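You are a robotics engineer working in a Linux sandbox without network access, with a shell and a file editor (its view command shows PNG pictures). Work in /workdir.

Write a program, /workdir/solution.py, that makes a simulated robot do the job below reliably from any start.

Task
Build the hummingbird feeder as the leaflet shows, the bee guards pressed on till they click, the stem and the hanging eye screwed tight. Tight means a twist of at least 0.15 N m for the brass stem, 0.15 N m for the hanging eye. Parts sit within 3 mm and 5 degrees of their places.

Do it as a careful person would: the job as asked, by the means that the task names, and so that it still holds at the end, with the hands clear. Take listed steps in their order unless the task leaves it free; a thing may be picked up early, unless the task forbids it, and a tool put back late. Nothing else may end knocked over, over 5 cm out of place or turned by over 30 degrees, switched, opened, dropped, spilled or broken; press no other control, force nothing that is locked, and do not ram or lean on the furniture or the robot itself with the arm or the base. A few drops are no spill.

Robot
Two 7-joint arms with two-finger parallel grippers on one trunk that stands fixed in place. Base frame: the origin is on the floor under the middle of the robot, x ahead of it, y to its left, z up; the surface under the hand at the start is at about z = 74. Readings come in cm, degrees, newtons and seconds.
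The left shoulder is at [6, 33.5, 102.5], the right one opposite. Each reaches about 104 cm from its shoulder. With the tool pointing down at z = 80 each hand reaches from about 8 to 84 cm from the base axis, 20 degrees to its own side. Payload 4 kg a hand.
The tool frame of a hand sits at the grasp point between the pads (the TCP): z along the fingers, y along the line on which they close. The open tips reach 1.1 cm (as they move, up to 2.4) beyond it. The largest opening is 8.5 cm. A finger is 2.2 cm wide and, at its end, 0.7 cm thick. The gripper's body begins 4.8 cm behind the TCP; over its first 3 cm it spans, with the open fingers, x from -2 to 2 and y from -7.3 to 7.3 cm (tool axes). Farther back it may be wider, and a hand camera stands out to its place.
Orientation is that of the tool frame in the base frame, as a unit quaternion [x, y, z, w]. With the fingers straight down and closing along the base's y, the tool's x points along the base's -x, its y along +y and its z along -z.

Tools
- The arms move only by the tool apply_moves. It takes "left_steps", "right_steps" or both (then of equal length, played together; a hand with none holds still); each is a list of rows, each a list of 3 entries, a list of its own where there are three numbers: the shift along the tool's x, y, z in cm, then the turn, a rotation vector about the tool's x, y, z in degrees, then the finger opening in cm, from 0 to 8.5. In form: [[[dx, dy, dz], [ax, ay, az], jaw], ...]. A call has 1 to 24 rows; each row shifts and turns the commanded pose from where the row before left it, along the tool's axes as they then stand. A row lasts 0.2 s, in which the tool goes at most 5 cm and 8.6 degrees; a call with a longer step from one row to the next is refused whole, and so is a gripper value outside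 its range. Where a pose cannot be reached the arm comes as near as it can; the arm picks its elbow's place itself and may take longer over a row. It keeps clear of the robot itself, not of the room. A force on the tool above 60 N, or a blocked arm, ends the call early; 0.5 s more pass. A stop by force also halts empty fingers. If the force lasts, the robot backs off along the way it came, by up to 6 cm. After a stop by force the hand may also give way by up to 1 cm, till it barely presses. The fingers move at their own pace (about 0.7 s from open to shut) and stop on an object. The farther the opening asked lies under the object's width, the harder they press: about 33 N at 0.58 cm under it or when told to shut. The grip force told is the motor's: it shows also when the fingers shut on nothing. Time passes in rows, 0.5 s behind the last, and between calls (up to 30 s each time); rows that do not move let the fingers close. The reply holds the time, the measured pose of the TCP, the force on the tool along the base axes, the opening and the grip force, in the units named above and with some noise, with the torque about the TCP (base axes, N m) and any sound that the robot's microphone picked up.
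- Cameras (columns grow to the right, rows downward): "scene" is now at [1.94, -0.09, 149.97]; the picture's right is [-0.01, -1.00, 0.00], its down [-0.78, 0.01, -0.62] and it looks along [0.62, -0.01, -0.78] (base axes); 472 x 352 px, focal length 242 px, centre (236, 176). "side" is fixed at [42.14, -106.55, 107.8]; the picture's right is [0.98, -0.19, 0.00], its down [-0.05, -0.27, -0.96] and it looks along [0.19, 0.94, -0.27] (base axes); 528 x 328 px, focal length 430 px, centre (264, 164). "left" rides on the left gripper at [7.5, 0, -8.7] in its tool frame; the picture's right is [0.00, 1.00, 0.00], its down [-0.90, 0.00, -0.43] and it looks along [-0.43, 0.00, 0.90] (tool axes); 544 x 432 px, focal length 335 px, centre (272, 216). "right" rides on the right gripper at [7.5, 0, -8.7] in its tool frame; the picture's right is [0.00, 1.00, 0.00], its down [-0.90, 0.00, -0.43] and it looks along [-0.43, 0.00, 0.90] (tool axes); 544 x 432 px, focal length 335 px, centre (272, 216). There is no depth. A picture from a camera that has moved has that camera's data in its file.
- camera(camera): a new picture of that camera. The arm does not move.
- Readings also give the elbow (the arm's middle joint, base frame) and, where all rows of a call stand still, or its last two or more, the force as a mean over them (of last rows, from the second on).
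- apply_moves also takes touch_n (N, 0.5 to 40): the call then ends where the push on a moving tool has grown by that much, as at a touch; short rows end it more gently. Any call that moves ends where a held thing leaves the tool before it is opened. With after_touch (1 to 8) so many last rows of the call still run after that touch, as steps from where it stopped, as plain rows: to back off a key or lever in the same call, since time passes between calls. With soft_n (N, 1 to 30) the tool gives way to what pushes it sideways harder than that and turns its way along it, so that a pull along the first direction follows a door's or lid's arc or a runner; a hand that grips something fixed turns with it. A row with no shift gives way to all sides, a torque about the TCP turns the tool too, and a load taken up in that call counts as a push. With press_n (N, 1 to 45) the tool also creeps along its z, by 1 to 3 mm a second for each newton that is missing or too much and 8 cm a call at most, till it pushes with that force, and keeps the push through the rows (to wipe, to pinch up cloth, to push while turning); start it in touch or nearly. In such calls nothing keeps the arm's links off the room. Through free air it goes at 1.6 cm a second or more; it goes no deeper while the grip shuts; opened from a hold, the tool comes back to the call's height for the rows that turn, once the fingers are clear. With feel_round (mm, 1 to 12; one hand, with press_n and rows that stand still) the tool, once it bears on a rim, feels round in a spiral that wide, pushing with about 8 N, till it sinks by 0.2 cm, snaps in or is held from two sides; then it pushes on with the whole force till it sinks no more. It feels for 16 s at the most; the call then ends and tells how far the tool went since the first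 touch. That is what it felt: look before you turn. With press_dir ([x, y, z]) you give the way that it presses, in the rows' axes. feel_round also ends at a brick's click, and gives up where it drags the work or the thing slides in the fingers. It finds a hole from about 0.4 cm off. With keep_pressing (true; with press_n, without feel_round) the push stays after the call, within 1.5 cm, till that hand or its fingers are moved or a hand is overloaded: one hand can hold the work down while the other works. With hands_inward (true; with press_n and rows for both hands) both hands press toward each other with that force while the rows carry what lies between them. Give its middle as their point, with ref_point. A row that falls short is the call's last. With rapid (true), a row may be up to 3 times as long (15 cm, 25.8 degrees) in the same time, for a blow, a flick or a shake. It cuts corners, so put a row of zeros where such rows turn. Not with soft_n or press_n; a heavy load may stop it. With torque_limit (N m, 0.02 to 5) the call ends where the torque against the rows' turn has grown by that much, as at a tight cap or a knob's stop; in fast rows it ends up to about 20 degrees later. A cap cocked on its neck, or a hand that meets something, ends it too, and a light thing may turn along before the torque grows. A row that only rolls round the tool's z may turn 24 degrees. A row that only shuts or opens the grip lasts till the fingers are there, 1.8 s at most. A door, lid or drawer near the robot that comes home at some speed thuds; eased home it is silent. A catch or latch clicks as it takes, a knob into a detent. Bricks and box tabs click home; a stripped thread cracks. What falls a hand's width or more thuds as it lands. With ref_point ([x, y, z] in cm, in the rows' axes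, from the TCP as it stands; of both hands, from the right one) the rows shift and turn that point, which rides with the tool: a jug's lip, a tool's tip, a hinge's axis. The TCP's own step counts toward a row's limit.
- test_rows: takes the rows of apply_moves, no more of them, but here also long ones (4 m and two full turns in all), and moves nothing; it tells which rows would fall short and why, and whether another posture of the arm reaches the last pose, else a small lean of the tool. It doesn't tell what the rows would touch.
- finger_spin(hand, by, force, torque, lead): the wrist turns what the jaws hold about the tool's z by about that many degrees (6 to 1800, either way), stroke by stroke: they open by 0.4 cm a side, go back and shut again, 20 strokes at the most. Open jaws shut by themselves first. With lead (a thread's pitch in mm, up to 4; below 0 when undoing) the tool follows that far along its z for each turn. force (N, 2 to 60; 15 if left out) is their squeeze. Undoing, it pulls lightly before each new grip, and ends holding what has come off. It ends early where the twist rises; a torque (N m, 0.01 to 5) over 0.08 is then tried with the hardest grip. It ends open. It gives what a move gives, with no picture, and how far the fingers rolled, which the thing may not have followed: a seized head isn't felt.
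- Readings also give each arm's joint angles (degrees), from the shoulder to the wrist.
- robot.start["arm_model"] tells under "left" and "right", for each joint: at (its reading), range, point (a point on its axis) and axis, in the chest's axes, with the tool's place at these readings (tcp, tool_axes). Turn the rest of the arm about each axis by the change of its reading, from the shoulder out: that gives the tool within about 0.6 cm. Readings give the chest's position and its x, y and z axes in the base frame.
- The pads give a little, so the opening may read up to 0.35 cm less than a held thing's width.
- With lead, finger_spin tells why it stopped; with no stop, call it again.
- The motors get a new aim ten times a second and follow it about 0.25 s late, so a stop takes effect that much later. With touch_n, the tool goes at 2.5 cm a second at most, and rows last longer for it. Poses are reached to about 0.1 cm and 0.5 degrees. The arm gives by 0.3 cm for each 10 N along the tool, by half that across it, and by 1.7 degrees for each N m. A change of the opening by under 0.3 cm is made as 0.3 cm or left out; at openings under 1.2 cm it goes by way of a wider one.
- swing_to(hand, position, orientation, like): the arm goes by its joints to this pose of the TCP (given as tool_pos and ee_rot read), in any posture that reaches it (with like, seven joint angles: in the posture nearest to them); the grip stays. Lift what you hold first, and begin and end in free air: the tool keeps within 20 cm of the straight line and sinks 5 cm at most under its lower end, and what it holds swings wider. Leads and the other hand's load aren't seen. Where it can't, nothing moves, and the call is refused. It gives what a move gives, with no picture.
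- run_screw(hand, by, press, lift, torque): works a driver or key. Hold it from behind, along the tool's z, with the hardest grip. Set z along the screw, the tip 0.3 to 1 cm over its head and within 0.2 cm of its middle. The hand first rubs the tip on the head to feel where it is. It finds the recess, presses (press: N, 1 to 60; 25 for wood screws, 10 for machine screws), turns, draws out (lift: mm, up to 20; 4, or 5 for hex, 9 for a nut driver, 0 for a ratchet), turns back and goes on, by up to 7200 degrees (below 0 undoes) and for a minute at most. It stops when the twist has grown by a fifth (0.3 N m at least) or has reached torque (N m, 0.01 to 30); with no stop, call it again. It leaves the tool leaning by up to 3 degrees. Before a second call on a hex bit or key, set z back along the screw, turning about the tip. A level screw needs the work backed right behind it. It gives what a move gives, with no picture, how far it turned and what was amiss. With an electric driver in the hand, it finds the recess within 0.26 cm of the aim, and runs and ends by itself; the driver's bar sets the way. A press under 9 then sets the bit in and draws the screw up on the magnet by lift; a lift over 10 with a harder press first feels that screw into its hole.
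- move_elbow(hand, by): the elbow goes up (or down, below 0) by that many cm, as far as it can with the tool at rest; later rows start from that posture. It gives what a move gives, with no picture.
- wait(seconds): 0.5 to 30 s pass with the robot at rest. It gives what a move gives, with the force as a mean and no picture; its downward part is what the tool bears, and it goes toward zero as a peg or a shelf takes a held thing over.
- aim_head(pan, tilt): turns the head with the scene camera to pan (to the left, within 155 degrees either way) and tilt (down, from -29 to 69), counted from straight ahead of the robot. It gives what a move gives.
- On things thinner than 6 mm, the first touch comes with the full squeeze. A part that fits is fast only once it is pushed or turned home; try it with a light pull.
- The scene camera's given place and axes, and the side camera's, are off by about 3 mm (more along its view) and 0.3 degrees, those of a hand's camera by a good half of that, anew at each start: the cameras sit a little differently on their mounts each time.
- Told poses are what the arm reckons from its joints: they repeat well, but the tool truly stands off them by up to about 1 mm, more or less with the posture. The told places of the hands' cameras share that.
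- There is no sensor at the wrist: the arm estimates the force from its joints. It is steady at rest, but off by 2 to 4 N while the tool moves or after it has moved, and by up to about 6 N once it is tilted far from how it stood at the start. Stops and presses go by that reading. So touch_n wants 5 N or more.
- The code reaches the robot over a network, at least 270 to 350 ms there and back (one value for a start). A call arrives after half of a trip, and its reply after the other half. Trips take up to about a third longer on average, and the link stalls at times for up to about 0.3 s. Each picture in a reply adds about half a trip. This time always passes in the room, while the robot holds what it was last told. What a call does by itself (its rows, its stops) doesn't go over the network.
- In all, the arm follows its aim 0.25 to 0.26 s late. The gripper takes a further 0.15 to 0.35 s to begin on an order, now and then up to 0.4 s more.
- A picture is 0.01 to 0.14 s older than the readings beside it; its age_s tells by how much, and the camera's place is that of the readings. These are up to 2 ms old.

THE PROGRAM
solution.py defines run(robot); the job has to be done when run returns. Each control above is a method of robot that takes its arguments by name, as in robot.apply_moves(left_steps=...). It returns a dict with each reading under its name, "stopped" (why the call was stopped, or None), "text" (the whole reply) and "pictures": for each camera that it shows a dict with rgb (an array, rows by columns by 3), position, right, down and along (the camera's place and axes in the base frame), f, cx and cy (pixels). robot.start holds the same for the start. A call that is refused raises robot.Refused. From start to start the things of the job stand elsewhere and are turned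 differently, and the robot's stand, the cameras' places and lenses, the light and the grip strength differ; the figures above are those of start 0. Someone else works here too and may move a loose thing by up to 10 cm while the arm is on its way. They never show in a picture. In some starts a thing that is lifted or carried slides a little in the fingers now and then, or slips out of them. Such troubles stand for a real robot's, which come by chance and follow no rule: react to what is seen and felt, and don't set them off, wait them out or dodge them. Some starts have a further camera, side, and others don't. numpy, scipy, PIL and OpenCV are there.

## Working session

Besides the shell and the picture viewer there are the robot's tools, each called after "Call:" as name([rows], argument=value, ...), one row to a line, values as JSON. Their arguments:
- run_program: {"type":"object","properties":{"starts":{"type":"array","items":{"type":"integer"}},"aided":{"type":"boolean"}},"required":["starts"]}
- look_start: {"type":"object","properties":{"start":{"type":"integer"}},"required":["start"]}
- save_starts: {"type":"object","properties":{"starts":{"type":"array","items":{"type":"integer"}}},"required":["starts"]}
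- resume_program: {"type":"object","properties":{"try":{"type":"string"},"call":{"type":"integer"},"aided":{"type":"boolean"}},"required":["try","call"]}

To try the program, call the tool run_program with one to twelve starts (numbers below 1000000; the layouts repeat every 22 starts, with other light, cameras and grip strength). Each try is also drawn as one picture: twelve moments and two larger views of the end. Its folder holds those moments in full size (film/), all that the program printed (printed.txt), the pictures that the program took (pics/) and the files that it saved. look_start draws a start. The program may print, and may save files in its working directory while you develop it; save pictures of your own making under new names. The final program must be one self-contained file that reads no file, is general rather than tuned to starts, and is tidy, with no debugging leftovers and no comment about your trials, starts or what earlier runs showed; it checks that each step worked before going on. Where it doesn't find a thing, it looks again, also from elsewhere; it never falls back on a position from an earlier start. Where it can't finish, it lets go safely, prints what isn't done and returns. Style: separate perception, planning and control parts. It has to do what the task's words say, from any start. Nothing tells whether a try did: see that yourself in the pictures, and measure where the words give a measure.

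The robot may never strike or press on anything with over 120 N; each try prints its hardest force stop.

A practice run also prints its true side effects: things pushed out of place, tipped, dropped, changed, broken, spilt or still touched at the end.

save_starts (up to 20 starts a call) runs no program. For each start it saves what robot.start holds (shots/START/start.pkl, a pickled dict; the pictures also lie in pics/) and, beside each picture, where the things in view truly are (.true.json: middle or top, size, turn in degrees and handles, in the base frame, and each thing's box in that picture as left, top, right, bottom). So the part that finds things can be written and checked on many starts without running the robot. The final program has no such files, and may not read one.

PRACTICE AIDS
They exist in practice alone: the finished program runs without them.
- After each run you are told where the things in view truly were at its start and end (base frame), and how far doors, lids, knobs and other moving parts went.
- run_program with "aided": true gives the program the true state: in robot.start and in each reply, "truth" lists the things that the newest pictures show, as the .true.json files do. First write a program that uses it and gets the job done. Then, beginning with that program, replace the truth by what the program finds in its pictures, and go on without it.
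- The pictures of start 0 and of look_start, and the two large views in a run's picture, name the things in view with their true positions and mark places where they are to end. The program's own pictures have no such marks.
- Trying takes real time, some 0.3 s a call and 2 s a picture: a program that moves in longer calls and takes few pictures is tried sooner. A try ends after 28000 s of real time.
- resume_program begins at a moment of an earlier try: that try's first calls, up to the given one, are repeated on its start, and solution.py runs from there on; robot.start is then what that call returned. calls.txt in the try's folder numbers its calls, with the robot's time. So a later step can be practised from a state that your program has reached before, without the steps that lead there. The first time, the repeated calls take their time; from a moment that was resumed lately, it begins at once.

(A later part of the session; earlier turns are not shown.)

```bash
cd /workdir; for r in 007 008 009 010 016; do echo == $r; sed -n '/^def main/,$p' runs/${r}_start0/solution.py; done; cut -c1-200 runs/018_start0/printed.txt | head -12;  cut -c1-200 runs/018_start0/printed.txt | sed -n 26,42p; cat runs/018_start0/printed.txt | grep -i stopped | cut -c150- | head
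```

```text
== 007
def main(d):
    h='left'; C=A(57.1,-4.9,0)
    d.truth('stem')
    a=np.radians(-52); u=A(np.cos(a),np.sin(a),0); t=np.radians(5); ax=u*np.cos(t)-A(0,0,np.sin(t))
    g=A(42.9,18.3,74.95)-1.7*ax
    R=down(128,38)
    d.up(h,96,jaw=2.5)
    swing(d,h,g+[0,0,20]-R.apply([0,0,8]),R,[(g-R.apply([0,0,1.8]),R)])
    d.goto(h,g-R.apply([0,0,8])); d.shot(h,'stem pre')
    d.goto(h,g-R.apply([0,0,1.85]),step=0.5,touch_n=6); d.grip(h,0); d.shot(h,'stem held'); d.truth('stem')
    d.up(h,92,step=1.5); d.truth('stem')
    R2=down(90,38-95); Rr=R2*R.inv(); ax2=Rr.apply(ax); print(ax2)
    foot=Rr.apply(g-3.0*ax-(g-R.apply([0,0,1.85])))
    P=A(50,28,74)
    swing(d,h,P-foot+[0,0,14],R2,[(P-foot,R2)]); d.shot(h,'stem up'); d.shot('scene','stem up'); d.truth('stem')
    d.goto(h,P-foot+[0,0,1]); d.truth('stem'); d.by(h,[0,0,-1.5],step=0.15,touch_n=5); d.truth('stem'); d.grip(h,3.5); d.truth('stem')
    d.by(h,R2.apply([0,0,-6])); d.up(h,95); t=d.truth('stem')[0]; S=np.array(t['centre']); S[2]=0
    swing(d,h,S+[0,0,96],down(-60),[(S+[0,0,82],down(-60))]); d.goto(h,S+[0,0,88],jaw=2.5); d.shot(h,'stem standing')
    d.up(h,82.6,step=1); d.grip(h,0); d.shot(h,'stem top held'); d.truth('stem'); d.up(h,92,step=1.5); d.truth('stem')
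    d.goto(h,C+[0,0,92]); d.shot(h,'stem over')
    d.look('right',C+[0,0,81],22,40,15,'stem over'); t=d.truth('stem','dish')
    d.up(h,89.6,step=0.5); t=d.truth('stem','dish')
    e=np.array(t[0]['centre'])-t[1]['centre']; e[2]=0
    d.by(h,e); d.truth('stem','dish'); d.shot('right','stem over')
    d.by(h,[0,0,-1.8],step=0.08,touch_n=5); d.truth('stem','dish'); d.shot('right','stem on')
    for k in range(3):
        d.rows(h,[[[0,0,0],[0,0,10],0]]*6,press_n=5); d.truth('stem','dish')
    d.shot('right','stem turned')
    for k in range(3):
        d.tool(h,'finger_spin',by=720,force=15,lead=0.8); d.truth('stem','dish'); d.shot('right','spun')
== 008
def main(d):
    h='left'; C=A(57.3,-5.1,0)
    d.truth('stem','dish','cover')
    d.grip(h,3.2)
    d.goto(h,C+[0,0,86.9],down(-60),step=1); d.grip(h,0); d.truth('stem','dish','cover')
    d.tool(h,'wait',seconds=1) if False else None
    d.rows(h,[[[0,0,0],[0,0,0],0]]*6,press_n=12); d.truth('stem','dish','cover')
    for k in range(14):
        d.rows(h,[[[0,0,0],[0,0,2],0]]*3+[[[0,0,0],[0,0,0],0]]*3,press_n=12); d.truth('stem','dish','cover')
    d.shot('right','tight')
== 009
def main(d):
    h='left'; C=A(57.3,-5.1,0)
    d.truth('stem','dish','cover')
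    d.grip(h,3.2)
    d.goto(h,C+[0,0,86.9],step=1); d.grip(h,0); d.truth('stem','dish','cover')
    d.tool(h,'wait',seconds=1) if False else None
    d.rows(h,[[[0,0,0],[0,0,0],0]]*6,press_n=12); d.truth('stem','dish','cover')
    for k in range(14):
        d.rows(h,[[[0,0,0],[0,0,2],0]]*3+[[[0,0,0],[0,0,0],0]]*3,press_n=12); d.truth('stem','dish','cover')
    d.shot('right','tight')
== 010
def main(d):
    h='left'; C=A(57.3,-5.1,0)
    print([t for t in d.state['truth'] if 'stem' in t['name']])
    d.grip(h,3.2)
    M=[]
    for sg in(-1,1,-1):
      for k in range(8):
        r=d.call('apply_moves',left_steps=[[[0,0,0],[0,0,sg*3],3.2]]*3+[Z+[3.2]]*3); M.append(r['left_moment'][2])
      print(M); M=[]
    for k in range(4):
        r=d.call('wait',seconds=1); M.append(r['left_moment'][2])
    print(M)
    d.sync(h)
    # ports at cover yaw + 72k
    g='right'; a=np.radians(-76); u=A(np.cos(a),np.sin(a),0); R=down(104,42)
    P=C+u*7.0+[0,0,77.75]-R.apply([0,0,2.4])
    d.up(g,95,jaw=0)
    swing(d,g,P+[0,0,6],R,[(P,R)]); d.shot(g,'pre'); 
    d.goto(g,P+[0,0,1]); d.by(g,[0,0,-1.5],step=0.2,touch_n=5)
    d.rows(g,[Z+[0]]*6,press_n=25,press_dir=R.inv().apply([0,0,-1]).tolist(),keep_pressing=True); print(rel(d))
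    d.goto(h,C+[0,0,86.9],step=1); d.grip(h,0); print(rel(d))
    for k in range(14):
        d.rows(h,[[[0,0,0],[0,0,2],0]]*3+[Z+[0]]*3); print(rel(d),d.state['right_wrist_force'])
    d.shot('scene','tight')
    d.tool(h,'finger_spin',by=180,force=15,torque=0.4,lead=0.8); print(rel(d))
    d.tool(h,'finger_spin',by=180,force=60,torque=1,lead=0.8); print(rel(d))
== 016
def main(d):
    h='left'; d.goto(h,[45,33,97],jaw=3.6)
    h='right'
    d.up(h,98,jaw=3)
    P=A(*near(d,'guard',A(54,-9))['centre'][:2],0); R=d.cmd[h][1]
    d.goto(h,P+[0,0,98]); d.up(h,82.3,step=2); d.grip(h,0)
    for F in(13,16,20,25,30):
        r=d.by(h,[0,0,-1.2],step=0.1,touch_n=F); f=near(d,'guard',P); print('    ->',F,f['centre'],f['tilt'])
        if 'click' in r['text']: print(r['text'][-400:]); print(r.keys()); break
    d.by(h,[0,0,0.3],step=0.1); print(near(d,'guard',P))
    d.shot(h,'on'); d.grip(h,3); d.up(h,90,step=2); d.shot(h,'done'); print(near(d,'guard',P)); d.up(h,98); d.goto(h,[45,-35,98])
    h='left'
    t=near(d,'eye',P); a=np.radians(t['yaw']-90); u=A(np.cos(a),np.sin(a),0); tl=np.radians(13); ax=u*np.cos(tl)-A(0,0,np.sin(tl))
    n=np.array(t['centre'])-ax*(2.6-0.75); n[2]=75.1; print(n)
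    R=down(t['yaw']+90,45); P=n-R.apply([0.3,0,1.6])
    swing(d,h,P+[0,0,14],R,[(P,R)]); d.goto(h,P-R.apply([0,0,6])); d.shot(h,'pre'); d.goto(h,P,step=0.5,touch_n=6); d.shot(h,'at'); d.grip(h,0); d.shot(h,'held'); print(near(d,'eye',P))
    d.up(h,90,step=1.5); print(near(d,'eye',P))
    R2=down(90,45-103); Rr=R2*R.inv(); foot=Rr.apply(n-0.75*ax-P); print(foot)
    S=A(50,28,74)
    swing(d,h,S-foot+[0,0,14],R2,[(S-foot,R2)]); d.shot(h,'up'); d.shot('scene','up'); print(near(d,'eye',P))
    d.goto(h,S-foot+[0,0,1]); d.by(h,[0,0,-1.5],step=0.15,touch_n=5); print(near(d,'eye',P)); d.shot(h,'down'); d.grip(h,4.6); print(near(d,'eye',P))
    d.by(h,R2.apply([0,0,-6])); d.up(h,95); t=near(d,'eye',P); print(t); S=np.array(t['centre']); S[2]=0
    swing(d,h,S+[0,0,90],down(90),[(S+[0,0,77],down(90))]); d.shot(h,'standing')
1 653.4 goto l [57.68 -5.34 90.92] err [-0.01 -0.02  0.44] [-0.1  0.1 -0. ] F [-1.2, 1.6, 7.1] [-0.22, -0.08, -0.04] w 2.21 32.7 q [ 24  57 -37  48  31  82 -51] 
(37.0, 'stem', 16.0, 'eye', 126.0, [57.6, -5.3, 90.8], 0)
2 655.2 goto l [57.68 -5.35 90.92] err [-0.01 -0.03  0.04] [-0.1  0.1 -0. ] F [0.0, 1.0, 3.1] [-0.32, -0.13, -0.03] w 2.21 32.5 q [ 24  57 -37  48  31  82 -51] 
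3 656.8 grip l [57.67 -5.32 90.83] err [-0.02  0.   -0.05] [-0.1  0.1 -0. ] F [-0.1, -0.3, 0.3] [-0.25, -0.06, -0.02] w 4.52 0.1 q [ 24  57 -37  48  31  82 -51] 
(37.0, 'stem', 16.0, 'eye', 126.0, [57.6, -5.3, 90.8], 0)
4 657.9 goto l [57.56 -5.32 92.3 ] err [-0.04 -0.02 -0.1 ] [-0.1  0.1 -0. ] F [-0.9, 0.3, 0.0] [-0.12, -0.12, -0.1] w 4.52 0.1 q [ 24  56 -37  46  30  84 -50] 
5 shot 0 flat
6 663.8 turn l [57.58 -5.36 92.25] err [-0.02 -0.06 -0.15] [   0.2   -0.4 -179.9] F [-0.7, -1.8, 2.9] [0.18, 0.0, 0.06] w 0.49 30.4 q [ 18  64 -66  46  55  92 121] 
7 668.1 back l [57.52 -5.29 92.25] err [-0.08  0.01 -0.15] [-0.2  0.  -0.2] F [-1.4, -0.1, -0.6] [-0.18, -0.25, -0.08] w 4.49 0.1 q [ 56  60  61  49 -49  91 -15] 
(36.0, 'stem', 16.0, 'eye', -52.0, [57.6, -5.4, 90.8], 0)
8 673.1 turn l [57.54 -5.4  92.26] err [-0.06 -0.1  -0.14] [  0.4   0.4 179.9] F [1.5, -1.9, 3.6] [-0.02, 0.16, -0.11] w 0.49 30.2 q [ 19  63 -63  46  53  91 121] 
9 677.5 back l [57.56 -5.32 92.3 ] err [-0.04 -0.02 -0.1 ] [-0.1  0.  -0.1] F [-0.6, 0.1, -0.3] [0.05, -0.15, -0.08] w 4.49 0.0 q [ 56  60  61  49 -49  91 -15] 
18 719.4 turn l [57.6  -5.38 92.27] err [ 0.   -0.08 -0.13] [  0.    0.4 179.7] F [-0.1, -1.6, 5.5] [0.08, -0.03, -0.04] w 0.43 29.7 q [ 19  63 -63  46  52  91 121] 
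19 723.7 back l [57.57 -5.32 92.31] err [-0.03 -0.02 -0.09] [ 0.1  0.1 -0.2] F [-0.4, 0.2, -0.5] [-0.19, -0.1, -0.07] w 4.49 0.0 q [ 56  60  62  49 -49  91 -15] 
(27.0, 'stem', 16.0, 'eye', -43.0, [57.6, -5.3, 90.5], 0)
20 728.6 turn l [57.58 -5.39 92.23] err [-0.02 -0.09 -0.17] [  0.    0.5 179.9] F [0.0, -1.4, 3.6] [0.0, -0.02, -0.06] w 0.43 29.9 q [ 19  63 -63  46  52  91 121] 
21 733.0 back l [57.55 -5.32 92.31] err [-0.05 -0.02 -0.09] [-0.3  0.1 -0. ] F [-0.8, -1.1, -0.9] [0.07, 0.02, 0.05] w 4.49 0.2 q [ 56  60  62  49 -50  91 -14] 
(26.0, 'stem', 16.0, 'eye', 138.0, [57.6, -5.3, 90.4], 0)
22 737.7 turn l [57.57 -5.4  92.37] err [-0.03 -0.1  -0.03] [  0.5   0.4 179.5] F [0.3, -1.5, 7.1] [-0.07, 0.0, 0.02] w 0.43 29.8 q [ 19  63 -62  46  52  91 121] 
23 742.0 back l [57.54 -5.31 92.33] err [-0.06 -0.01 -0.07] [ 0.   0.1 -0.1] F [-0.3, -0.6, -0.2] [-0.15, -0.13, 0.03] w 4.49 0.1 q [ 56  60  61  49 -49  91 -15] 
(-118.0, 'stem', 15.0, 'eye', 103.0, [57.6, -5.4, 90.4], 0)
24 shot 1 seated
25 744.2 grip r [ 45.02 -34.95  98.03] err [0. 0. 0.] [0. 0. 0.] F [-0.3, -1.1, 0.3] [-0.07, -0.08, 0.02] w 0.0 26.7 q [ -28   18  -33  101   11   64 -107] 
   best (np.float64(22.0), np.float64(26.645203730003686), np.float64(10.0), array([-13.02,  33.81, -17.57, 107.46, -42.36,  36.2 , -73.83]))
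26 747.8 swing r [ 54.1  -16.9   88.35] err [0.03 0.05 0.  ] [0.1 0.  0. ] F [-2.9, -0.3, -0.5] [0.01, -0.2, -0.15] w 0.0 27.1 q [-14  34 -18 107 -42  36 -74] 
27 749.0 goto r [ 55.8  -11.21  83.33] err [-0.02  0.   -0.02] [-0.1  0.1 -0.1] F [-1.4, 0.6, -0.2] [-0.12, -0.12, -0.14] w 0.0 26.5 q [ -7  42 -20 105 -45  27 -74] 
28 753.3 goto r [ 55.87 -11.21  80.39] err [0.05 0.   0.54] [-0.   0.1 -0.1] F [-1.1, -0.9, 2.0] [0.17, -0.13, -0.13] w 0.0 27.0 q [ -8  46 -22 106 -47  23 -70] stopped in row 17 (right hand): the for
29 755.3 rows r [ 55.9  -11.2   80.36] err [ 0.08  0.01 -0.03] [ 0.1 -0.3 -0.3] F [-5.4, -3.7, 20.1] [0.18, -0.08, -0.06] w 0.0 22.9 q [ -9  47 -22 106 -47  22 -69] 
(-118.0, 'stem', 16.0, 'eye', 102.0, [57.6, -5.4, 90.4], 0)
47  23 -70] stopped in row 17 (right hand): the force on the tool changed by as much as was asked; the commanded pose now lies on the row's line, as far along as the tool got
```

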